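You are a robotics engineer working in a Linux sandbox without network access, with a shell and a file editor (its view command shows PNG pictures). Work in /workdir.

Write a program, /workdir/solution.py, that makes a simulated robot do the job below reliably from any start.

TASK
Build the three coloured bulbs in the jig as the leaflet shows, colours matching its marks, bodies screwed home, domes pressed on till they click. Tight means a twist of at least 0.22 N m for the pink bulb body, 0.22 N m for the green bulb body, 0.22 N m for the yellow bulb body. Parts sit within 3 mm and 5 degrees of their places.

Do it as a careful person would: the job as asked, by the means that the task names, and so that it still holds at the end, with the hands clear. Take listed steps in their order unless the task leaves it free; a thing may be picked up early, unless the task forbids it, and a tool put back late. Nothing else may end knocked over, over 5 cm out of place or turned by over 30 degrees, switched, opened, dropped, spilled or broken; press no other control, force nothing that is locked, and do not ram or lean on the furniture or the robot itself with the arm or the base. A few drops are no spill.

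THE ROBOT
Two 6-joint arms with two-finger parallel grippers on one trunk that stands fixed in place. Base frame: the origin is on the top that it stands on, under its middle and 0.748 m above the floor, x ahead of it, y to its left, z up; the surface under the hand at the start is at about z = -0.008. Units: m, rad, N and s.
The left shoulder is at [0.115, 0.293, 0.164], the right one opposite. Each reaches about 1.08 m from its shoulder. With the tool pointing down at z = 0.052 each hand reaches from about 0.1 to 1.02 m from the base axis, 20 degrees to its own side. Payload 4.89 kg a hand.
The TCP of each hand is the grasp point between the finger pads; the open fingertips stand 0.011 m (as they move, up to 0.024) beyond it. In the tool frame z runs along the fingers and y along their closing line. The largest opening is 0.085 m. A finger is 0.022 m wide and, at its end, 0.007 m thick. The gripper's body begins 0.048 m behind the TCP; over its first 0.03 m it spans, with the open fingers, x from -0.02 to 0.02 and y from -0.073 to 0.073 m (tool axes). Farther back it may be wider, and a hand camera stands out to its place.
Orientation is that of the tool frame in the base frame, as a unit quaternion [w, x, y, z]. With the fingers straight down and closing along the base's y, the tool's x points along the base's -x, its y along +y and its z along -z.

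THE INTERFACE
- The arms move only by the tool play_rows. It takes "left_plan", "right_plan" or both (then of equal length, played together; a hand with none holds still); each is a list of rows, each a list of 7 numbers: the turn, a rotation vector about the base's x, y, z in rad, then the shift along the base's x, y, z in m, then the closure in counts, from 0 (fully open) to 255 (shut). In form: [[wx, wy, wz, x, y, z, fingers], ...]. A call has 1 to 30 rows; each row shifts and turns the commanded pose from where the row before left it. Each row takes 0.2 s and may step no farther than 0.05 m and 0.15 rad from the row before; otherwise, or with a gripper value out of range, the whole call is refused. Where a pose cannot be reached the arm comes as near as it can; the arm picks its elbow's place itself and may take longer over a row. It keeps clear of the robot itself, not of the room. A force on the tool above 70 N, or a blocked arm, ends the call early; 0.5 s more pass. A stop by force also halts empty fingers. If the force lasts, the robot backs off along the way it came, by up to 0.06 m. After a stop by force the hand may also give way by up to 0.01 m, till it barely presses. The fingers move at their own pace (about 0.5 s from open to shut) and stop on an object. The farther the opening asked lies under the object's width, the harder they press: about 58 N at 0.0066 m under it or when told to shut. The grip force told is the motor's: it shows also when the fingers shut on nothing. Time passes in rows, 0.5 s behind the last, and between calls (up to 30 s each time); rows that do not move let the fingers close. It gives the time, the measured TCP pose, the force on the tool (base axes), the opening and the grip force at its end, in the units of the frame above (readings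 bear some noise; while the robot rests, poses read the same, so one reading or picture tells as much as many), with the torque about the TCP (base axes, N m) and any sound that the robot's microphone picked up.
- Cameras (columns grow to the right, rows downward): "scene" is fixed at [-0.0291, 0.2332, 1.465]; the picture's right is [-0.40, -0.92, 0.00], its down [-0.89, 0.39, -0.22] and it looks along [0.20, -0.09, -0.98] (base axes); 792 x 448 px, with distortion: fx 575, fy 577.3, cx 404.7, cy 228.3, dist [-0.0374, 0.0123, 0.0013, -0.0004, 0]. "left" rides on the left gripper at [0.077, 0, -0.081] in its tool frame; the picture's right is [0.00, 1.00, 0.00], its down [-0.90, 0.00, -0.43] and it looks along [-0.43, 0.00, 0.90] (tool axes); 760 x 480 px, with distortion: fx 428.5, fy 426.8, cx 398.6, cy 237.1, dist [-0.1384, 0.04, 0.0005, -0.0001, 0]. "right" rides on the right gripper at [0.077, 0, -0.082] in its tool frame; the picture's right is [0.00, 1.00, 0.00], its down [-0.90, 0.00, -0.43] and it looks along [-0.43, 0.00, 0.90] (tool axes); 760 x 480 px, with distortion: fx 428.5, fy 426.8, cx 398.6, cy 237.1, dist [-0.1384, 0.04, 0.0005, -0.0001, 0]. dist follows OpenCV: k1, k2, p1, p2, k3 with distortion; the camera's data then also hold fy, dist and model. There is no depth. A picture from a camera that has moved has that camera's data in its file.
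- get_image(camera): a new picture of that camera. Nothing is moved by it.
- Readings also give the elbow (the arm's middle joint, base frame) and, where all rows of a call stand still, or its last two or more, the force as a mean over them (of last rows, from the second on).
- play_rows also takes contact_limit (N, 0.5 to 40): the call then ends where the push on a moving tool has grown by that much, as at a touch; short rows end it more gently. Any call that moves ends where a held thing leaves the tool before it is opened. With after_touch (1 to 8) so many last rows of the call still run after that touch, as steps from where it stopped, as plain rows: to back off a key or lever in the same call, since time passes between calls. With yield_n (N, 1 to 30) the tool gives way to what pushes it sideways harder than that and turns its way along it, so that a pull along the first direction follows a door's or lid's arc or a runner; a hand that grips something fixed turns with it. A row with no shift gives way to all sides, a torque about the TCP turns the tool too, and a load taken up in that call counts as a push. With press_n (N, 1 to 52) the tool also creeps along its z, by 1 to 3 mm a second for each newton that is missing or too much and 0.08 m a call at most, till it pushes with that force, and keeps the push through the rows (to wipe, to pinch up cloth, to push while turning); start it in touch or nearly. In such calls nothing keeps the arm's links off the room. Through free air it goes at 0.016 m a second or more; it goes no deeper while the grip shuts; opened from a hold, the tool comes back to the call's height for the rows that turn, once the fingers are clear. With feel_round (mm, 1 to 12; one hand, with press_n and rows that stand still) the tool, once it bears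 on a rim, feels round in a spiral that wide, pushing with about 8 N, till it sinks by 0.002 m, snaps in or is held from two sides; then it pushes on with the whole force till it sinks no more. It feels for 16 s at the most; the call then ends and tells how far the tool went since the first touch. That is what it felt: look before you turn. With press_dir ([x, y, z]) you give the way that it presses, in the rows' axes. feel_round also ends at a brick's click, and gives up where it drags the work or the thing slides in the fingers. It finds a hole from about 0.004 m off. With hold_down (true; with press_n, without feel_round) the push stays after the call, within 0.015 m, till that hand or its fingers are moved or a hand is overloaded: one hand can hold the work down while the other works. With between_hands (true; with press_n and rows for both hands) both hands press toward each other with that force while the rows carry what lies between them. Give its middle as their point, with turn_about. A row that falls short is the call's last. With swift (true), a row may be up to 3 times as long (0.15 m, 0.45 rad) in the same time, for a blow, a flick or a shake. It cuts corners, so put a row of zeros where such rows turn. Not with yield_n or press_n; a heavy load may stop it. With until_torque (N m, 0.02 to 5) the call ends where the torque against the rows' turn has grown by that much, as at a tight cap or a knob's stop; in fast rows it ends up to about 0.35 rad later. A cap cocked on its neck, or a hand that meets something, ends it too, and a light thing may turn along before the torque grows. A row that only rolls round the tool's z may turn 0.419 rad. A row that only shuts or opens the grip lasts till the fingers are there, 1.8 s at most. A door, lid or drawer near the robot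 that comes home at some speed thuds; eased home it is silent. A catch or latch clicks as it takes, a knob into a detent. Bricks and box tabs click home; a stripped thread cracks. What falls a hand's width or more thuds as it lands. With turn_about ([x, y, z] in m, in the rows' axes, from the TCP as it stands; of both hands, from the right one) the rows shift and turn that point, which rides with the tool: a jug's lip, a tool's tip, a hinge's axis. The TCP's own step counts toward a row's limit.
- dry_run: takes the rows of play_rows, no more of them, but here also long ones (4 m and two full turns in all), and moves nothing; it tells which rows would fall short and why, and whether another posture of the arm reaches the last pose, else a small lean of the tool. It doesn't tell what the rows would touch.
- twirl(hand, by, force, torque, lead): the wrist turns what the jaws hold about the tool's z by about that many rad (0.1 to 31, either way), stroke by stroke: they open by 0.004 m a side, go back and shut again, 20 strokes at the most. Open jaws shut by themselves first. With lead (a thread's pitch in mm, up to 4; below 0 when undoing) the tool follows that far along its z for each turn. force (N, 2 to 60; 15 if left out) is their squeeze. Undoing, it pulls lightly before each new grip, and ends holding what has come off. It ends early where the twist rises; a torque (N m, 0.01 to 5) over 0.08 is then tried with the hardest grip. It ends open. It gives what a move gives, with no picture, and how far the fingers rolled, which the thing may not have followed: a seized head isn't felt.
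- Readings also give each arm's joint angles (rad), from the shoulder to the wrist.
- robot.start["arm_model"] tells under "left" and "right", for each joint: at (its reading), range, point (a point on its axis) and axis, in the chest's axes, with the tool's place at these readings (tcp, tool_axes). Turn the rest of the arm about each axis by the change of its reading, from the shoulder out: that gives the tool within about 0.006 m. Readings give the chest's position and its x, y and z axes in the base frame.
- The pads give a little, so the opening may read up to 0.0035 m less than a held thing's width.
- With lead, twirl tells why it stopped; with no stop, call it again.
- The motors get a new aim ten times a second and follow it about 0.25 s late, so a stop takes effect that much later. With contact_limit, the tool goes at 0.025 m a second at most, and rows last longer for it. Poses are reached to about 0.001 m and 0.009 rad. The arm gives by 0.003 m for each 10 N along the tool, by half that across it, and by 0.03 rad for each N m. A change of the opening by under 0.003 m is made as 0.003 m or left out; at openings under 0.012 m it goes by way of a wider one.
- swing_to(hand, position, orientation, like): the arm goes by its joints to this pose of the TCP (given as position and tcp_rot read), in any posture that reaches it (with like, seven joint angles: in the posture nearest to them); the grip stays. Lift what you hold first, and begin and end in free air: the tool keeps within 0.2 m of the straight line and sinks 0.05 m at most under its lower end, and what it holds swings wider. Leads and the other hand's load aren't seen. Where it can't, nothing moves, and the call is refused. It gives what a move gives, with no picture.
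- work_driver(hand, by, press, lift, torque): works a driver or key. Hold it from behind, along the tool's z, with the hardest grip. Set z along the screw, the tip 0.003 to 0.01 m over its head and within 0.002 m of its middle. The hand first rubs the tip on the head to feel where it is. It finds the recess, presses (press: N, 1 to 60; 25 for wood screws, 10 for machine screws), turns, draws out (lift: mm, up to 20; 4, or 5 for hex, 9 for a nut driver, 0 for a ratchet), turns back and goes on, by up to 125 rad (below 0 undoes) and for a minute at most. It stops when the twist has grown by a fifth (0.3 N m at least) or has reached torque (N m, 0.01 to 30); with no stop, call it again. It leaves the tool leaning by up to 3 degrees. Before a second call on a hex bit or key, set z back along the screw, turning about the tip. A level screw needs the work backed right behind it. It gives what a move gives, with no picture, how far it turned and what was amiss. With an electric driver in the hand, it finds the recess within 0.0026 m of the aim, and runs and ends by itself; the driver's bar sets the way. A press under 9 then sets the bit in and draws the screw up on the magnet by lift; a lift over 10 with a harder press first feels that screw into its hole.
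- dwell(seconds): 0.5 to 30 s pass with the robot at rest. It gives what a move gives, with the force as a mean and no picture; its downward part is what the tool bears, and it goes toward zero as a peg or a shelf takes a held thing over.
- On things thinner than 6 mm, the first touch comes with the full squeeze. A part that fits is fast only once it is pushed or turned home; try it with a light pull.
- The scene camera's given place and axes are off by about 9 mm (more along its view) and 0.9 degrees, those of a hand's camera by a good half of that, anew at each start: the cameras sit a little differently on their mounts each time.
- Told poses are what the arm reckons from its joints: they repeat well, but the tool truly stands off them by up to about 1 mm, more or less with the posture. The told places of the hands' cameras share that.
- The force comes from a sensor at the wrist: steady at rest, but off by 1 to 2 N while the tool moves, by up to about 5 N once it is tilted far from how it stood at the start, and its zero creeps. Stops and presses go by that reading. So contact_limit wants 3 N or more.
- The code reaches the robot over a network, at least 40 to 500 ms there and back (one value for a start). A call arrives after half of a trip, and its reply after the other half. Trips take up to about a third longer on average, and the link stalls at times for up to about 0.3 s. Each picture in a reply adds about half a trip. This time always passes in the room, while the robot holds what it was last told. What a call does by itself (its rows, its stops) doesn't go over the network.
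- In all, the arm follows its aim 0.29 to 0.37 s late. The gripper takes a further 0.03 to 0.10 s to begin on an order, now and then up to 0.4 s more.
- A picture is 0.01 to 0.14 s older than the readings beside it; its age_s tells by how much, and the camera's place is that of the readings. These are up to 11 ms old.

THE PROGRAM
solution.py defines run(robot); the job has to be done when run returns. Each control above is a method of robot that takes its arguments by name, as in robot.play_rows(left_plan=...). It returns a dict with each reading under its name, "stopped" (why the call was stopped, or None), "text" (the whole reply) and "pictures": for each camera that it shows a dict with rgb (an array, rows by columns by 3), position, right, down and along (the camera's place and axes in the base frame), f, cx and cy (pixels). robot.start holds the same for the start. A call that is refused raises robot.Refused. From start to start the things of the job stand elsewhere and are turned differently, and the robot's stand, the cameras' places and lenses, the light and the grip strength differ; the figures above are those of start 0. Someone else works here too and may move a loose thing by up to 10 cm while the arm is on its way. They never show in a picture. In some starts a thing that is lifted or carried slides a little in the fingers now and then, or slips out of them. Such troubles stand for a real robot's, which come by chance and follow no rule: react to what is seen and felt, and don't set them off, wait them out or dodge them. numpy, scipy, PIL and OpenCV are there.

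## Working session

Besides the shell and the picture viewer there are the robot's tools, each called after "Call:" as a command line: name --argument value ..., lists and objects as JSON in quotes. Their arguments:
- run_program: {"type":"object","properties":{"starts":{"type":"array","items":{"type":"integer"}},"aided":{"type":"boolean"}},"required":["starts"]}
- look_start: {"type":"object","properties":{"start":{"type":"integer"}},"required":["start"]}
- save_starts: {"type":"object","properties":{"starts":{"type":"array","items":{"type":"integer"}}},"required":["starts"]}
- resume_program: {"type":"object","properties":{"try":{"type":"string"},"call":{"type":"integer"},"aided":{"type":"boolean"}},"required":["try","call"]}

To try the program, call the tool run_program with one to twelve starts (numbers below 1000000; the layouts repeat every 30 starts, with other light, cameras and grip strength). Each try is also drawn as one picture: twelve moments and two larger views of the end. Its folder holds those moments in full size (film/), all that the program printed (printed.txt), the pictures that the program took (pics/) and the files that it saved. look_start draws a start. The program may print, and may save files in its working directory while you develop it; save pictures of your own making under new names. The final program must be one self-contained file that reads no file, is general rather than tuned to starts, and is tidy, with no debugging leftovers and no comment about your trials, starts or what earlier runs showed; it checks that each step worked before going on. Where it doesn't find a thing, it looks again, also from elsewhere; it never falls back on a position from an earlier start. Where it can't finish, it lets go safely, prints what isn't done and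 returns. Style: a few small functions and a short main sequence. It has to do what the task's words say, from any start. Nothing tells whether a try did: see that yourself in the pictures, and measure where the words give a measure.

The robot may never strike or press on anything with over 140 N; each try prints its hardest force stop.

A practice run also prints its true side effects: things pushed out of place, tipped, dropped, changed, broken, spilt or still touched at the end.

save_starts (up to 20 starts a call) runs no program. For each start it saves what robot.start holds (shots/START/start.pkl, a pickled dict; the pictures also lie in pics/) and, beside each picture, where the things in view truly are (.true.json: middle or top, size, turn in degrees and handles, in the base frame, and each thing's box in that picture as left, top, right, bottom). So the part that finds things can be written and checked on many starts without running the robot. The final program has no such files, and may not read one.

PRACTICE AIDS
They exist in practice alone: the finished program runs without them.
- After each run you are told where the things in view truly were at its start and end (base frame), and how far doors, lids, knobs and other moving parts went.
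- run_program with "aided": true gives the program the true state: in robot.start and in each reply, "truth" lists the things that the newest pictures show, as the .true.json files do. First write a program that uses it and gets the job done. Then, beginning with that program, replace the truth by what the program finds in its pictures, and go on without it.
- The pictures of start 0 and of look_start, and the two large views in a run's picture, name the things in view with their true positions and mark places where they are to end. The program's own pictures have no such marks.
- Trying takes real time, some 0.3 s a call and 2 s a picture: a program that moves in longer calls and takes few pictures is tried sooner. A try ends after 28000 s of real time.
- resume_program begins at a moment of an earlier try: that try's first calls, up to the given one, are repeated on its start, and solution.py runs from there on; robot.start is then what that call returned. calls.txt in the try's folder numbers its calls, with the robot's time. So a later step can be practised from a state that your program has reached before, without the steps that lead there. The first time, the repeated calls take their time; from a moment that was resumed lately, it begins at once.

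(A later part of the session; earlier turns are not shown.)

```bash
cd /workdir && cat src/20_arm.py src/50_hand.py
```

```text
# ---------------------------------------------------------------- the arms' shape (the left mirrors the right)

MIRROR = {"right": np.eye(4), "left": np.diag([1.0, -1.0, 1.0, 1.0])}
HUB = np.array([0.06, -0.42, 0.1637])
UPPER_ARM, FOREARM, SIDESTEP, WRIST, TOOL = 0.425, 0.392, 0.134, 0.1, 0.242
JOINT_RANGE = np.array([[-2.9, -1.5, 0.3, -1.0, 0.3, -2.95], [2.9, 1.85, 2.8, 4.6, 2.84, 2.95]])
CAMERA_AT, CAMERA_ALONG = np.array([0.077, 0, -0.081]), np.array([-0.43, 0, 0.903])
MAST = [(pose_of([0, 0, 0.04]), (0.055, 0.05)),
        (pose_of([-0.02, 0, 0.1]), (0.095, 0.03, 0.02)),
        (pose_of([-0.097, 0, 0.5], turn("y", -0.225)), (0.025, 0.42))]
MAST_BALLS = np.vstack([[0, 0, 0.03, 0.05], np.linspace([-0.09, 0, 0.1, 0.03], [0.05, 0, 0.1, 0.03], 6),
                        np.linspace([-0.01, 0, 0.12, 0.022], [-0.1, 0, 0.5, 0.022], 16)])


def tool_pose(side, joints):
    swing, lift, elbow, pitch, yaw, roll = np.moveaxis(np.asarray(joints, float), -1, 0)
    slope = lift + elbow - pitch
    out = UPPER_ARM * np.sin(lift) + FOREARM * np.sin(lift + elbow) + WRIST * np.cos(slope)
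    high = UPPER_ARM * np.cos(lift) + FOREARM * np.cos(lift + elbow) - WRIST * np.sin(slope)
    wrist = pose_of(np.stack([out, SIDESTEP + 0 * out, high], -1),
                    turn("y", slope) @ turn("x", np.pi / 2 - yaw) @ turn("z", -roll) @ DOWNWARD)
    return MIRROR[side] @ pose_of(HUB, turn("z", swing)) @ wrist @ pose_of(UP * TOOL) @ MIRROR[side]


def joints_for(side, poses):
    """Elbow-up joint angles for each tool pose, and whether the arm reaches it."""
    poses = MIRROR[side] @ poses @ MIRROR[side]
    x, y, z = (poses[:, :3, 3] - TOOL * poses[:, :3, 2] - HUB).T
    radius = np.maximum(np.hypot(x, y), SIDESTEP)
    swing = (np.arctan2(y, x) - np.arcsin(SIDESTEP / radius) + np.pi) % (2 * np.pi) - np.pi
    r = turn("z", -swing) @ poses[:, :3, :3] @ DOWNWARD
    slope = np.arctan2(r[:, 0, 2], r[:, 2, 2])
    out, high = np.sqrt(radius ** 2 - SIDESTEP ** 2) - WRIST * np.cos(slope), z + WRIST * np.sin(slope)
    elbow = np.arccos(np.clip((out ** 2 + high ** 2 - UPPER_ARM ** 2 - FOREARM ** 2) / (2 * UPPER_ARM * FOREARM), -1, 1))
    lift = np.arctan2(out, high) - np.arctan2(FOREARM * np.sin(elbow), UPPER_ARM + FOREARM * np.cos(elbow))
    joints = np.stack([swing, lift, elbow, lift + elbow - slope, np.arccos(np.clip(-r[:, 1, 2], -1, 1)),
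                       -np.arctan2(r[:, 1, 0], r[:, 1, 1])], -1)
    return joints, (radius > 0.17) & ((joints > JOINT_RANGE[0]) & (joints < JOINT_RANGE[1])).all(-1)


def arm_balls(side, joints):
    """Centres and radii of balls that cover the arm; the first 14 are its column, shoulder and upper arm."""
    swing, lift, elbow, pitch = joints.T[:4]
    across, zero = np.array([0.0, 1.0, 0.0]), np.zeros((len(joints), 3))
    bend = turn("y", lift)[..., 2] * UPPER_ARM
    end = bend + turn("y", lift + elbow)[..., 2] * FOREARM
    knuckle, ahead = end + SIDESTEP * across, turn("y", lift + elbow - pitch)[..., 0]
    links = [(zero - 0.15 * UP, zero, 0.078, 4), (zero + 0.08 * across, zero + 0.15 * across, 0.068, 2),
             (zero + 0.138 * across, bend + 0.138 * across, 0.058, 8), (bend + 0.15 * across, bend, 0.068, 3),
             (bend, end, 0.048, 8), (end - 0.015 * across, knuckle, 0.046, 4),
             (knuckle - 0.02 * ahead, knuckle + WRIST * ahead, 0.046, 3)]
    centres = np.concatenate([np.linspace(a, b, n, axis=1) for a, b, _, n in links], 1)
    radii = np.concatenate([[radius] * n for _, _, radius, n in links])
    return to_world(MIRROR[side] @ pose_of(HUB, turn("z", swing)), centres), radii


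def fingertip(opening):
    """How far the fingertips stand beyond the TCP."""
    return np.sqrt(0.057 ** 2 - (opening / 2 - 0.005) ** 2) - 0.0328


def hand_balls(opening):
    """Rows of x, y, z, radius in the tool frame that cover the gripper and its camera."""
    y, tip = opening / 2, fingertip(opening)
    finger = [(x, y + 0.0037, tip - back, 0.0045) for x in (-0.0075, 0, 0.0075) for back in (0.0042, 0.012)]
    finger += [(x * wide, y + out, tip - back, radius) for x in (-1, 1) for wide, out, back, radius in
               ((0.005, 0.007, 0.022, 0.008), (0.004, 0.01, 0.034, 0.011), (0.006, 0.015, 0.048, 0.015))]
    finger += [(0, 0.024 + 0.75 * y, tip - 0.066, 0.02), (0, 0.043 + 0.25 * y, -0.066, 0.021)]
    stem = [(0, 0, z, 0.042) for z in np.linspace(-0.09, -0.26, 6)]
    camera = [(0.05, 0, -0.115, 0.025), (0.085, -0.012, -0.094, 0.026), (0.085, 0.012, -0.094, 0.026)]
    return np.vstack([finger, np.array(finger) * [1, -1, 1, 1], stem, camera])


# ---------------------------------------------------------------- moving a hand

WIDE = 0.085
PARKED = np.array([-2.75, -0.35, 1.95, 1.6, np.pi / 2, 0])


class Trouble(Exception):
    """A step did not work."""


def gap(centres, radii, other_centres, other_radii):
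    apart = np.linalg.norm(centres[:, :, None] - other_centres[:, None], axis=-1)
    return (apart - radii[:, None] - other_radii).min((1, 2))


def viewpoint(point, heading, distance, tilt):
    """Tool pose whose camera looks at the point, facing the heading; a tilt of 0.44 looks straight down."""
    rotation = turn("z", heading) @ turn("y", tilt) @ DOWNWARD
    return pose_of(point - rotation @ (CAMERA_AT + CAMERA_ALONG * distance), rotation)


class Hand:
    def __init__(self, bench, side):
        self.bench, self.side = bench, side
        self.aim, self.free_moves = self.pose, 1
        self.closure = 0.0
        self.load = None            # the held thing, with its pose in the tool's frame
        self.camera_error = np.zeros(6)

    def read(self, name):
        return np.array(self.bench.reading[f"{self.side}_{name}"])

    @property
    def pose(self):
        return pose_of(self.read("position"), Rotation.from_quat(np.roll(self.read("tcp_rot"), -1)).as_matrix())

    @property
    def opening(self):
        return float(self.read("opening"))

    @property
    def other(self):
        return next(hand for hand in self.bench.hands if hand is not self)

    def balls(self, poses, opening):
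        centres, radii = arm_balls(self.side, joints_for(self.side, poses)[0])
        hand = hand_balls(opening)
        return np.concatenate([centres, to_world(poses, hand[:, :3])], 1), np.r_[radii, hand[:, 3]]

    def clearance(self, poses, opening, load=None, ignore=(), other_at=None):
        """Room left round the arm, the hand and its load at each pose; below zero where the pose can't be taken."""
        room = np.full(len(poses), -1.0)
        usable = joints_for(self.side, poses)[1]
        if not usable.any():
            return room
        other_at = tool_pose(self.other.side, PARKED) if other_at is None else other_at
        centres, radii = self.balls(poses[usable], opening)
        gaps = [gap(centres[:, 25:], radii[25:], centres[:, :14], radii[:14]) - 0.02,
                gap(centres[:, -3:], radii[-3:], centres[:, 17:25], radii[17:25]) - 0.015,
                gap(centres[:, 6:], radii[6:], *self.other.balls(other_at[None], self.other.opening)) - 0.012]
        centres, radii = centres[:, 6:], radii[6:] + 0.008 * (radii[6:] > 0.024)
        gaps.append(np.sign((centres[:, 8:, 2] - radii[8:]).min(1) - self.bench.table - self.bench.headroom))
        if load is not None:
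            carried = to_world(poses[usable], load.hull())
            centres, radii = np.concatenate([centres, carried], 1), np.r_[radii, np.full(carried.shape[1], 0.002)]
        gaps += [(distance_to(solid, centres) - radii).min(1) for solid in self.bench.solids(ignore)]
        room[usable] = np.min(gaps, 0)
        return room

    def look(self):
        return View(self, self.bench.robot.get_image(camera=self.side)["pictures"][self.side])

    def play(self, poses, **options):
        """Run through the poses, one a row. Returns False if the move was stopped early."""
        for first in range(0, len(poses), 30):
            part = [self.aim, *poses[first:first + 30]]
            rows = [[*map(float, change_between(a, b)), self.closure] for a, b in zip(part, part[1:])]
            stopped = self.bench.note(self.bench.robot.play_rows(**{f"{self.side}_plan": rows}, **options))
            # Rows count from the commanded pose, which is not told: it is averaged from the measured ones.
            miss = change_between(part[-1], self.pose)
            upset = stopped or np.linalg.norm(miss * [0.1, 0.1, 0.1, 1, 1, 1]) > 0.0025
            self.free_moves = 0 if upset else min(self.free_moves + 1, 5)
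            self.aim = moved(part[-1], miss / max(self.free_moves, 1))
            if self.load and "left the tool" in (stopped or ""):
                raise Trouble(f"the {self.load.name} slipped out of the {self.side} hand")
            if stopped:
                return False
        return True

    def line(self, pose, step):
        change = change_between(self.aim, pose)
        count = int(max(np.linalg.norm(change[:3]) / 0.14, np.linalg.norm(change[3:]) / step)) + 1
        return [moved(self.aim, change * (i + 1) / count) for i in range(count)]

    def slide(self, pose, step=0.02):
        self.arrive(self.line(pose, step))

    def feel(self, pose, step=0.004, limit=5):
        """Move slowly in a straight line. Returns True if the hand touched something on the way."""
        return not self.play(self.line(pose, step), contact_limit=limit)

    def arrive(self, poses):
        if not self.play([*poses, poses[-1], poses[-1]]) or np.linalg.norm(self.pose[:3, 3] - poses[-1][:3, 3]) > 0.006:
            raise Trouble(f"the {self.side} hand did not arrive: {self.bench.reading['stopped']}")

    def open_to(self, width):
        self.closure = float(np.clip(255 * (1 - width / WIDE), 0, 255))
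        self.play([self.aim])

    def holds(self, kind):
        return abs(self.opening - kind.grip[0]) < 0.005

    def grip(self, kind):
        self.open_to(kind.grip[0] - 0.011)
        self.play([self.aim] * 2)
        if not self.holds(kind):
            raise Trouble(f"the fingers did not close on the {kind.name}")

    def travel(self, goal):
        self.arrive(Router(self, goal).way())

    def rise(self):
        if self.aim[2, 3] < 0.16:
            with suppress(Trouble):
                self.travel(raised(self.aim, 0.17 - self.aim[2, 3]))

    def park(self):
        rest = tool_pose(self.side, PARKED)
        if np.linalg.norm(self.pose[:3, 3] - rest[:3, 3]) > 0.02:
            self.rise()
            self.travel(rest)

    def look_from(self, poses):
        """Views from those of the poses that the hand can get to."""
        views = []
        for pose in poses:
            if self.clearance(pose[None], self.opening)[0] > 0.012:
                self.other.park()
                with suppress(Trouble):
                    self.travel(pose)
                    views.append(self.look())
        return views


class Router:
    """Finds a way for a hand that is clear of everything known."""

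    def __init__(self, hand, goal):
        self.hand, self.ends = hand, np.array([hand.aim, goal])
        self.tight = np.maximum(self.room(self.ends), -0.01) - 0.003

    def joints(self, poses):
        return joints_for(self.hand.side, np.array(poses))[0]

    def room(self, poses):
        return self.hand.clearance(poses, self.hand.opening, self.hand.load, other_at=self.hand.other.pose)

    def sweep(self, stops):
        """Poses, a row apart, that join the stops with the joints turning evenly and the height changing evenly."""
        joints, poses = self.joints(stops), []
        for a, b, start, end in zip(joints, joints[1:], stops, stops[1:]):
            rough = tool_pose(self.hand.side, np.linspace(a, b, 9))
            changes = np.array([change_between(p, q) for p, q in zip(rough, rough[1:])]).reshape(-1, 2, 3)
            count = int(8 * (np.linalg.norm(changes, axis=2) / [0.135, 0.036]).max()) + 2
            leg = tool_pose(self.hand.side, np.linspace(a, b, count))
            leg[:, 2, 3] = np.linspace(start[2, 3], end[2, 3], count)
            poses += list(leg[1:])
        return np.array(poses)

    def clear(self, stops, margin):
        """Whether the way keeps the margin; near its ends it may be as tight as they are."""
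        if not joints_for(self.hand.side, np.array(stops[1:]))[1].all():
            return False
        poses = self.sweep(stops)
        poses = np.array([moved(a, change_between(a, b) * share) for a, b in zip([stops[0], *poses], poses) for share in (0.5, 1)])
        away = np.linalg.norm(poses[:, None, :3, 3] - self.ends[:, :3, 3], axis=2)
        needed = np.minimum(margin, (self.tight + 0.15 * np.maximum(away - 0.03, 0)).min(1))
        return all((self.room(poses[i::4]) >= needed[i::4]).all() for i in (1, 3, 0, 2))

    def plain_routes(self):
        """Lists of stops from here to the goal, the low and direct ones first."""
        here, goal = self.ends
        yield [here, goal]
        middle = self.joints(self.ends).mean(0)
        folded = tool_pose(self.hand.side, [middle[0], *PARKED[1:5], middle[5]])
        for detour in ([], [folded]):
            for height in (0.08, 0.11, 0.14, 0.17, 0.21, 0.26, 0.33, 0.42):
                up, down = (raised(end, max(height - end[2, 3], 0)) for end in self.ends)
                yield [here, up, *detour, down, goal]

    def winding_route(self):
        """Stops found by growing trees of clear moves from both ends until they meet."""
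        rng, trees = np.random.default_rng(0), [[[end]] for end in self.ends]
        middle = (self.joints(self.ends).mean(0) + PARKED * [0, 1, 1, 1, 1, 0]) / [1, 2, 2, 2, 2, 1]
        for i in range(400):
            target, grown = middle + rng.normal(size=6) * [0.9, 0.4, 0.4, 0.5, 0.2, 1], []
            for tree, stride in zip(trees[::1 - 2 * (i % 2)], (0.5, np.inf)):
                towards = target - self.joints([stops[-1] for stops in tree])
                lengths = np.linalg.norm(towards * [1, 1, 1, 0.7, 0.5, 0.3], axis=1)
                near = lengths.argmin()
                target = target - towards[near] * max(0, 1 - stride / lengths[near])
                stops = tree[near] + [tool_pose(self.hand.side, target)]
                if not self.clear(stops[-2:], 0.004):
                    break
                tree.append(stops)
                grown.append(stops)
            if len(grown) == 2:
                return trees[0][-1] + trees[1][-1][-2::-1]
        raise Trouble(f"the {self.hand.side} arm finds no clear way")

    def way(self):
        if self.tight[1] < -0.005:
            raise Trouble(f"the {self.hand.side} hand has no room there")
        plain = (stops for margin in (0.015, 0.004) for stops in self.plain_routes() if self.clear(stops, margin))
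        return self.sweep(next(plain, None) or self.winding_route())
```

```bash
cd /workdir && cat src/60_bench.py src/70_grasp.py src/80_job.py
```

```text
# ---------------------------------------------------------------- what stands where

STAGES = (BODY, DRIVER, SINK, DISC, DOME)
PARTS = [(kind, colour, 1) for kind in (DOME, DISC, BODY) for colour in COLOURS] + [(DRIVER, "", 3), (SINK, "", 3)]
# Looks for the right hand: x and y of the point looked at, and the heading. The left hand mirrors them.
SURVEY = [(0.4, -0.55, -1.05), (0.35, -0.5, 1.75), (0.5, -0.15, 3.14), (0.35, -0.1, 1.57), (0.43, -0.05, 0),
          (0.15, 0.1, 0.52), (0, 0.25, 0)]
OUTSKIRTS = [(-0.17, -0.62, -2.4), (0.08, -0.7, -1.57), (0.4, -0.7, -0.7), (0.7, -0.5, 0), (0.3, -0.4, 0), (0.05, -0.12, 1.57)]
JIG_LOOKS = [(-1.57, 0.75), (-1.57, 0.05), (0, 0), (0, 0.85), (1.57, 0.75), (1.57, 0.05), (3.14, 0), (3.14, 0.8)]


class Bench:
    def __init__(self, robot):
        self.robot, self.reading, self.replies = robot, robot.start, []
        self.hands = [Hand(self, "left"), Hand(self, "right")]
        self.table = -0.005
        self.headroom = 0.12        # kept over the table while its things are unknown
        self.fixed = [(pose_of([0.72, 0, 0.1]), (0.17, 0.5, 0.165))]
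        self.loose = []
        self.bulbs = {}             # by colour: the socket and the parts built on it

    def note(self, reading):
        self.reading = reading
        self.replies.append(reading["text"])
        return reading["stopped"]

    def things(self):
        return self.loose + [part for bulb in self.bulbs.values() for part in bulb[1:]]

    def around(self, thing):
        return [other for other in self.things() if other is not thing and np.linalg.norm(other.middle - thing.middle) < 0.12]

    def solids(self, ignore=()):
        return MAST + self.fixed + [solid for thing in self.things() if thing not in ignore for solid in thing.solids()]

    def survey(self, looks):
        return [view for hand in self.hands[::-1] for view in hand.look_from(
            MIRROR[hand.side] @ viewpoint(np.array([x, y, 0]), heading, 0.45, 0.3) @ MIRROR[hand.side] for x, y, heading in looks)]

    def look_round(self, point):
        """Views of a point from several sides."""
        views = []
        for hand in sorted(self.hands, key=lambda hand: np.linalg.norm(hand.pose[:3, 3] - point)):
            if sum(view.locate(point)[2] for view in views) < 3:
                views += hand.look_from(viewpoint(point, heading, 0.33, 0) for heading in (-2.4, -0.8, 0.8, 2.4))
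        return views

    def find_fixtures(self, views):
        jig, jig_score = find_fixture(JIG, views, self.table)
        rack, _ = find_fixture(RACK, views, self.table, lambda points: distance_to((jig, JIG[1][0][1]), points) > 0.03)
        leaflet, leaflet_score = find_fixture(LEAFLET, views, self.table)
        if min(jig_score, leaflet_score) < 0.55:
            raise Trouble("the jig or the leaflet is not to be seen")
        self.fixed = [(pose @ part, half) for pose, fixture in ((leaflet, LEAFLET), (jig, JIG), (rack, RACK)) for part, half in fixture[1]]
        return jig

    def explore(self):
        """Find the fixtures, set both cameras right on the jig, and find the parts."""
        for hand in self.hands:
            hand.slide(raised(hand.aim, 0.36 - hand.aim[2, 3]))
        views = self.survey(SURVEY)
        try:
            jig = self.find_fixtures(views)
        except Trouble:
            views += self.survey(OUTSKIRTS + [(x, y + 0.15, heading) for x, y, heading in SURVEY])
            jig = self.find_fixtures(views)
        for hand in self.hands:
            close = hand.look_from(jig @ viewpoint(UP * 0.02, heading, 0.29, tilt) for heading, tilt in JIG_LOOKS)
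            jig = calibrate(hand, close + [view for view in views if view.hand is hand and view.locate(jig[:3, 3])[2]], jig)
            views += close
        for view in views:
            view.mount()
        self.table = jig[2, 3]
        self.bulbs = {mark_colour(jig @ socket, views): [Thing(SOCKET, "", jig @ socket)] for socket in SOCKETS}
        if len(self.bulbs) < len(SOCKETS):
            raise Trouble("the jig's marks can't be told apart")
        if self.notice(views):
            self.notice(views + self.survey(OUTSKIRTS))
        self.headroom = 0.001

    def possible(self, thing):
        x, y, z = thing.middle
        return (-0.15 < x < 0.9 and abs(y) < 0.9 and z > self.table and distance_to(self.fixed[0], thing.middle) > 0
                and not any(overlap(thing, other) for other in self.around(thing)))

    def missing(self, kind, colour, count):
        return count - sum(thing.kind is kind and thing.colour == colour for thing in self.things())

    def notice(self, views):
        """Add the missing parts that the views show. Returns how many are still missing."""
        for kind, colour, count in PARTS:
            if self.missing(kind, colour, count):
                self.loose += find_parts(kind, colour, self.missing(kind, colour, count), views, self.table, self.possible)
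        for thing in self.loose:
            if lean(thing.pose) < 0.1:
                height = thing.pose[2, 3] if thing.pose[2, 3] > self.table + 0.0035 else self.table
                thing.pose = pose_of([*thing.middle[:2], height])
        return sum(self.missing(*part) for part in PARTS)

    def seat(self, bulb, kind):
        """The pose of such a part when it is put on the bulb."""
        return pose_of([*bulb[:2][-1].pose[:2, 3], self.table + kind.seat])

    def notice_on_bulbs(self, lost, views):
        """Add the lost part if it lies on one of the bulbs."""
        for bulb in self.bulbs.values():
            if len(bulb) == STAGES.index(lost.kind) + 1:
                guesses = [replace(lost, pose=raised(self.seat(bulb, lost.kind), up)) for up in (-lost.kind.travel, 0.004, 0.012)]
                found = [fitted(guess, views, FREE / 2, self.around(guess), reaches=(12, 8, 5, 3, 2)) for guess in guesses]
                found.append(part_near(lost.kind, lost.colour, guesses[2].middle, views, bulb[-1].hull()[:, 2].max() - 0.012))
                best = max(found, key=lambda thing: thing.score)
                if best.score > 0.55 and shows(best, lost.colour or "pale", views) > 0.2 - (lost.kind is SINK):
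                    return self.loose.append(best)

    def search(self, lost, point):
        """Look for a lost part round a point, then all over the table."""
        known, views = len(self.loose), self.look_round(point)
        self.notice(views)
        if len(self.loose) == known:
            views += self.look_round(self.bulbs[COLOURS[1]][0].middle + UP * 0.04)
            self.notice_on_bulbs(lost, views)
        for looks in (SURVEY, OUTSKIRTS):
            if len(self.loose) == known:
                views += self.survey(looks)
                self.notice(views)


# ---------------------------------------------------------------- picking up and setting down

HEADINGS = turn("z", np.arange(24) * np.pi / 12)


def grasp_pose(thing, rotation, table):
    """The tool pose with that rotation whose pads lie on the thing's grip."""
    width, height, lowest = thing.kind.grip
    tip = to_world(thing.pose, UP * height) + rotation[:, 2] * (height - lowest)
    floor = thing.pose[2, 3] + lowest if lean(thing.pose) < 0.1 else table + 0.003
    lack = max(0, floor - tip[2] + 0.011 * abs(rotation[2, 0]))
    sideways = np.sign(rotation[2, 0]) * min(0.006, lack / max(abs(rotation[2, 0]), 0.3))
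    tip = tip + rotation[:, 0] * sideways + UP * (lack - sideways * rotation[2, 0])
    return pose_of(tip - rotation[:, 2] * fingertip(width), rotation)


def backed_off(poses, kind, extra=0.0):
    """The poses drawn back until the fingertips are clear of such a part."""
    return poses @ pose_of(-UP * (max(kind.height - kind.grip[2], kind.radius) + 0.012 + extra))


def grasp_rotations(thing):
    """Batches of tool rotations that close across the thing's axis, the handiest first."""
    if lean(thing.pose) < 0.1:
        return [np.concatenate([HEADINGS @ turn("y", way) @ DOWNWARD for way in {tilt, -tilt}]) for tilt in (0, 0.2, 0.4, 0.6, 0.8)]
    facing = turn("z", np.arctan2(thing.pose[1, 2], thing.pose[0, 2]))
    return [facing @ turn("y", lean(thing.pose) / 2 + tilt) @ DOWNWARD @ turn("z", np.array([0, np.pi]))
            for tilt in (0, 0.1, -0.1, 0.2, -0.2, 0.3, -0.3, 0.4, -0.4, 0.5)]


def plan_grasp(bench, thing, failed):
    """The hand, the tool's rotation and the opening with the most room round the thing."""
    best = (0, None)
    for rank, rotations in enumerate(grasp_rotations(thing)):
        poses = np.array([grasp_pose(thing, rotation, bench.table) for rotation in rotations])
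        for hand in bench.hands:
            for play in (0.022, 0.012):
                opening = thing.kind.grip[0] + play
                room = np.min([hand.clearance(stage, width, ignore=[thing]) for stage, width in (
                    (poses, thing.kind.grip[0]), (poses, opening), (backed_off(poses, thing.kind), opening))], 0)
                handy = 1 + 0.05 * (thing.middle @ MIRROR[hand.side][1, :3] < 0) - 0.01 * abs(joints_for(hand.side, poses)[0][:, 5])
                fresh = [0.3 ** sum(abs(rotation[:, 1] @ old[:, 1]) > 0.9 for old in failed) for rotation in rotations]
                worth = np.tanh(room / 0.006) * handy * fresh * (0.7 + 14 * play) * 0.6 ** min(rank, 1) * 0.9 ** rank
                best = max(best, (worth.max(), (hand, rotations[worth.argmax()], opening)), key=lambda choice: choice[0])
        if best[0] > 0.6 * 0.9 ** (rank + 1):
            break
    if best[1] is None:
        raise Trouble(f"no hand can get at the {thing.name}")
    return best[1]


def confirm(hand, thing, leeway):
    """Check in a new view that the thing is still in its place, and note that place exactly."""
    spread = [1e-5, 1e-5, 1e-5, 0.005, 0.005, 1e-5] if lean(thing.pose) < 0.1 else [0.03, 0.03, 0.03, 0.005, 0.005, 0.001]
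    view = hand.look()
    seen = fitted(thing, [view], spread, hand.bench.around(thing), reaches=(12, 8, 5, 3, 2))
    if seen.score < 0.45 or np.linalg.norm(seen.middle - thing.middle) > leeway:
        raise Trouble(f"the {thing.name} is not where it was")
    thing.pose = seen.pose


def take_hold(hand, thing, rotation, opening):
    bench, kind = hand.bench, thing.kind
    hand.other.park()
    hand.open_to(opening)
    hand.travel(backed_off(grasp_pose(thing, rotation, bench.table), kind))
    confirm(hand, thing, 0.006)
    grasp = grasp_pose(thing, rotation, bench.table)
    hand.slide(backed_off(grasp, kind, -0.004))
    if hand.feel(grasp):
        raise Trouble(f"the fingers touched something beside the {thing.name}")
    confirm(hand, thing, 0.004)
    hand.grip(kind)
    bench.loose.remove(thing)
    hand.load = replace(thing, pose=np.linalg.inv(hand.pose) @ thing.pose)
    hand.load.pose[1, 3] -= hand.load.middle[1]


def lift(hand):
    foot = (hand.pose @ hand.load.pose)[2, 3] - hand.bench.table
    if hand.feel(raised(hand.aim, 0.025 if foot < 0.02 else 0.045), 0.005, 25):
        raise Trouble(f"the {hand.load.name} does not come up")


def check_load(hand, view):
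    """Measure how the held thing sits in the fingers."""
    tool, load = hand.pose, hand.load
    held = replace(load, pose=tool @ load.pose)
    seen = fitted(held, [view], [0.005, 0.01, 1e-5, 0.002, 0.001, 0.0005], axes=tool[:3, :3])

    def slipped(rows):
        return tool @ pose_of(rows[..., :3], turn("y", rows[..., 3])) @ load.pose
    spread = np.array([0.004, 0.0005, 0.004, 0.1])
    best = climb(lambda rows: agreement(part_pattern(load.kind, load.colour), slipped(rows), [view]) - 0.005 * ((rows / spread) ** 2).sum(1),
                 np.random.default_rng(0).normal(size=(300, 4)) * spread * 1.5, spread)
    for start in (held, replace(load, pose=slipped(best))):
        other = fitted(start, [view], [0.03, 0.2, 1e-5, 0.006, 0.002, 0.006], axes=tool[:3, :3], reaches=(20, 12, 8, 5, 3, 2))
        seen = other if other.score > seen.score + 0.07 else seen
    if seen.score < 0.4 or not hand.holds(load.kind):
        raise Trouble(f"the {load.name} is not in the fingers as it should be")
    load.pose = np.linalg.inv(tool) @ seen.pose


def poses_over(hand, foot, turns=HEADINGS):
    """Tool poses that hold the load upright with its foot at a point."""
    righting = Rotation.align_vectors(UP, (hand.pose @ hand.load.pose)[:3, 2])[0].as_matrix()
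    rotations = turns @ righting @ hand.pose[:3, :3]
    return pose_of(foot - rotations @ hand.load.pose[:3, 3], rotations)


def let_go(hand, kind):
    hand.load = None
    hand.open_to(kind.grip[0] + 0.012)
    hand.slide(backed_off(hand.aim, kind, 0.01), 0.008)


def free_spot(hand):
    """A tool pose that stands the load on the nearest roomy place of the table."""
    bench = hand.bench
    spots = np.array([(x, y, bench.table) for x in np.arange(0.14, 0.56, 0.02) for y in np.arange(-0.56, 0.57, 0.02)])
    room = np.min([distance_to(solid, spots + UP * 0.02) for solid in bench.solids()], 0)
    cost = np.linalg.norm(spots - hand.pose[:3, 3], axis=1) - 10 * np.minimum(room, 0.075)
    for spot in spots[np.argsort(cost)][:500]:
        if np.hypot(spot[0] - HUB[0], abs(spot[1]) + HUB[1]) > 0.32:
            poses = poses_over(hand, spot)
            room = np.min([hand.clearance(stage, hand.opening + 0.014, hand.load) for stage in
                           (poses, raised(poses, 0.02), backed_off(poses, hand.load.kind, 0.01))], 0)
            if room.max() > 0.01:
                return poses[(np.minimum(room, 0.02) + 0.001 * HEADINGS[:, 0, 0]).argmax()]
    raise Trouble(f"there is no place to set the {hand.load.name} down")


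def set_down(hand):
    """Stand the held thing upright on a free part of the table."""
    pose = free_spot(hand)
    foot = (pose @ hand.load.pose)[:3, 3]
    hand.travel(raised(pose, 0.02))
    with suppress(Trouble):
        check_load(hand, hand.look())
    pose = poses_over(hand, foot, np.eye(3))
    hand.slide(raised(pose, 0.018), 0.005)
    hand.feel(raised(pose, -0.001), 0.0015, 3)
    thing = replace(hand.load, pose=pose_of(foot))
    hand.bench.loose.append(thing)
    let_go(hand, thing.kind)
    return thing


# ---------------------------------------------------------------- building

PITCH, TIGHT = 0.0038, 0.34
FACET = np.pi / 5


def seat_of(hand, bulb, kind, view):
    """Where the view puts the foot of the next part on the bulb."""
    base = bulb[:2][-1]
    others = hand.bench.around(base) + [replace(hand.load, pose=hand.pose @ hand.load.pose)]
    seen = fitted(base, [view], [1e-5, 1e-5, 1e-5, 0.002, 0.002, 1e-5], others)
    if seen.score < 0.4 or np.linalg.norm(seen.middle - base.middle) > 0.004:
        raise Trouble(f"the {base.name} is not as it was")
    return np.r_[seen.pose[:2, 3], hand.bench.table + kind.seat]


def carry_to(hand, bulb):
    """Bring the load over the bulb, a little aside so that the camera sees both."""
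    kind = hand.load.kind
    poses = poses_over(hand, bulb[0].pose[:3, 3] + UP * kind.seat)
    above = raised(poses, kind.entry + 0.018) @ pose_of([-0.012, 0, 0])
    room = np.minimum(hand.clearance(poses, kind.grip[0] + 0.014, ignore=bulb), hand.clearance(above, hand.opening, hand.load))
    roll, now = joints_for(hand.side, poses)[0][:, 5], joints_for(hand.side, hand.pose[None])[0][0, 5]
    hand.travel(above[(np.minimum(room, 0.012) - 0.0005 * abs(roll - now) - 0.001 * abs(roll)).argmax()])


def insert(hand, bulb):
    """Lower the load into its place until it rests there."""
    kind = hand.load.kind
    carry_to(hand, bulb)
    above = hand.aim
    for attempt in range(10):
        view = hand.look()
        check_load(hand, view)
        nudge = swept(np.array([0.0007 * max(attempt - 1, 0) ** 0.5, 0]), 2.4 * attempt)
        pose = poses_over(hand, seat_of(hand, bulb, kind, view) + nudge, np.eye(3))
        hand.slide(raised(pose, kind.entry + 0.004), 0.007)
        touched = hand.feel(raised(pose, 0.007), 0.004) or hand.feel(raised(pose, -0.004), 0.0015)
        if touched and abs(hand.pose[2, 3] - pose[2, 3]) < 0.003:
            return
        hand.slide(raised(pose, kind.entry + 0.004), 0.007)
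        hand.slide(above, 0.007)
    raise Trouble(f"the {hand.load.name} does not go in")


def screw_home(hand):
    """Turn the held body clockwise, stroke by stroke, until it takes the full twist."""
    axis = (hand.pose @ hand.load.pose)[:3, 3]
    hand.load = None

    def turned(angles, lead=PITCH):
        poses = pose_of(axis - np.outer(angles, UP) * lead / (2 * np.pi), turn("z", -angles)) @ pose_of(-axis) @ hand.aim
        return poses[np.cumprod(hand.clearance(poses, BODY.grip[0] + 0.014) > 0.002, dtype=bool)]

    careful = 0
    for _ in range(80):
        stroke = turned(np.arange(1, 48) * 0.12)
        if not len(stroke):
            hand.open_to(BODY.grip[0] + 0.014)
            back = turned(-np.arange(1, 46) * FACET / 5, 0)
            hand.arrive([hand.aim, *back[:len(back) // 5 * 5]])
            hand.grip(BODY)
        elif not careful:
            careful = 0 if hand.play(stroke, until_torque=0.1) else 5
        else:
            hand.play(turned(np.full(4, 0.03)))
            twist = hand.read("ft_torque")[2]
            if twist > TIGHT and hand.play([hand.aim] * 2) and hand.read("ft_torque")[2] > TIGHT - 0.04:
                return
            careful = 5 if twist > 0.07 else careful - 1
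    raise Trouble("the bulb body does not get tight")


def press_home(hand, since):
    """Press the dome ever harder, by the arm's give, until it clicks."""
    rest = hand.aim
    for depth in (0.005, 0.008, 0.011, 0.014, 0.017, 0.019, None):
        if any("snap" in text or "click" in text for text in hand.bench.replies[since:]):
            return
        if depth:
            down = hand.line(raised(rest, -depth), 0.002)
            hand.play([*down, down[-1], down[-1], *down[::-2], rest, rest])
    raise Trouble("the dome does not click")


def check_built(hand, bulb, thing):
    """Look that the part sits in its place on the bulb, and note it there."""
    thing.pose = raised(hand.bench.seat(bulb, thing.kind), -thing.kind.travel)
    seen = fitted(thing, [hand.look()], [0.02, 0.02, 1e-5, 0.002, 0.002, 0.001], hand.bench.around(thing))
    if seen.score < 0.4 or lean(seen.pose) > 0.08 or np.linalg.norm(seen.middle - thing.middle) > 0.003:
        raise Trouble(f"the {thing.name} does not sit right")
    thing.pose[:2, 3] = to_world(seen.pose, UP * thing.kind.height)[:2]
    bulb.append(thing)


def in_place(bench, thing, bulb):
    x, y, z = to_local(bench.seat(bulb, thing.kind), thing.pose[:3, 3])
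    return np.hypot(x, y) < 0.003 and -0.003 - thing.kind.travel < z < 0.003 and lean(thing.pose) < 0.1


def choose(bench, kind, colour):
    """The loose part for a bulb that is nearest to it."""
    parts = [thing for thing in bench.loose if thing.kind is kind and thing.colour in (colour, "")]
    if not parts:
        raise Trouble(f"no {kind.name} is to be found for the {colour} bulb")
    return min(parts, key=lambda thing: np.linalg.norm(thing.middle - bench.bulbs[colour][0].middle))


def recover(hand, thing):
    """Empty the hand, take it out of the way and find the thing again."""
    bench, point = hand.bench, thing.middle
    if hand.load and hand.holds(thing.kind):
        thing = set_down(hand)
    elif hand.aim[2, 3] < 0.16:
        let_go(hand, thing.kind)
    hand.load = None
    if thing in bench.loose:
        bench.loose.remove(thing)
        point = thing.middle
    else:
        point = np.r_[hand.pose[:2, 3], bench.table]
    hand.rise()
    bench.search(thing, point)


def build(bench, kind, colour):
    """Put one part on a bulb and make it fast."""
    bulb, failed, since = bench.bulbs[colour], [], len(bench.replies)
    for _ in range(8):
        thing = choose(bench, kind, colour)
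        hand, rotation, opening = plan_grasp(bench, thing, failed)
        try:
            take_hold(hand, thing, rotation, opening)
            if not in_place(bench, thing, bulb):
                lift(hand)
                if hand.load.pose[2, 2] > -0.99:
                    set_down(hand)
                    continue
                insert(hand, bulb)
            if kind is BODY:
                screw_home(hand)
            if kind is DOME:
                press_home(hand, since)
            let_go(hand, kind)
            return check_built(hand, bulb, thing)
        except Trouble as trouble:
            print(f"Trying again: {trouble}.")
            failed.append(rotation)
            recover(hand, thing)
    raise Trouble(f"the {kind.name} could not be put on the {colour} bulb")


def run(robot):
    bench = Bench(robot)
    bench.explore()
    for kind in STAGES:
        for colour in COLOURS:
            build(bench, kind, colour)
    for hand in bench.hands:
        hand.park()
```

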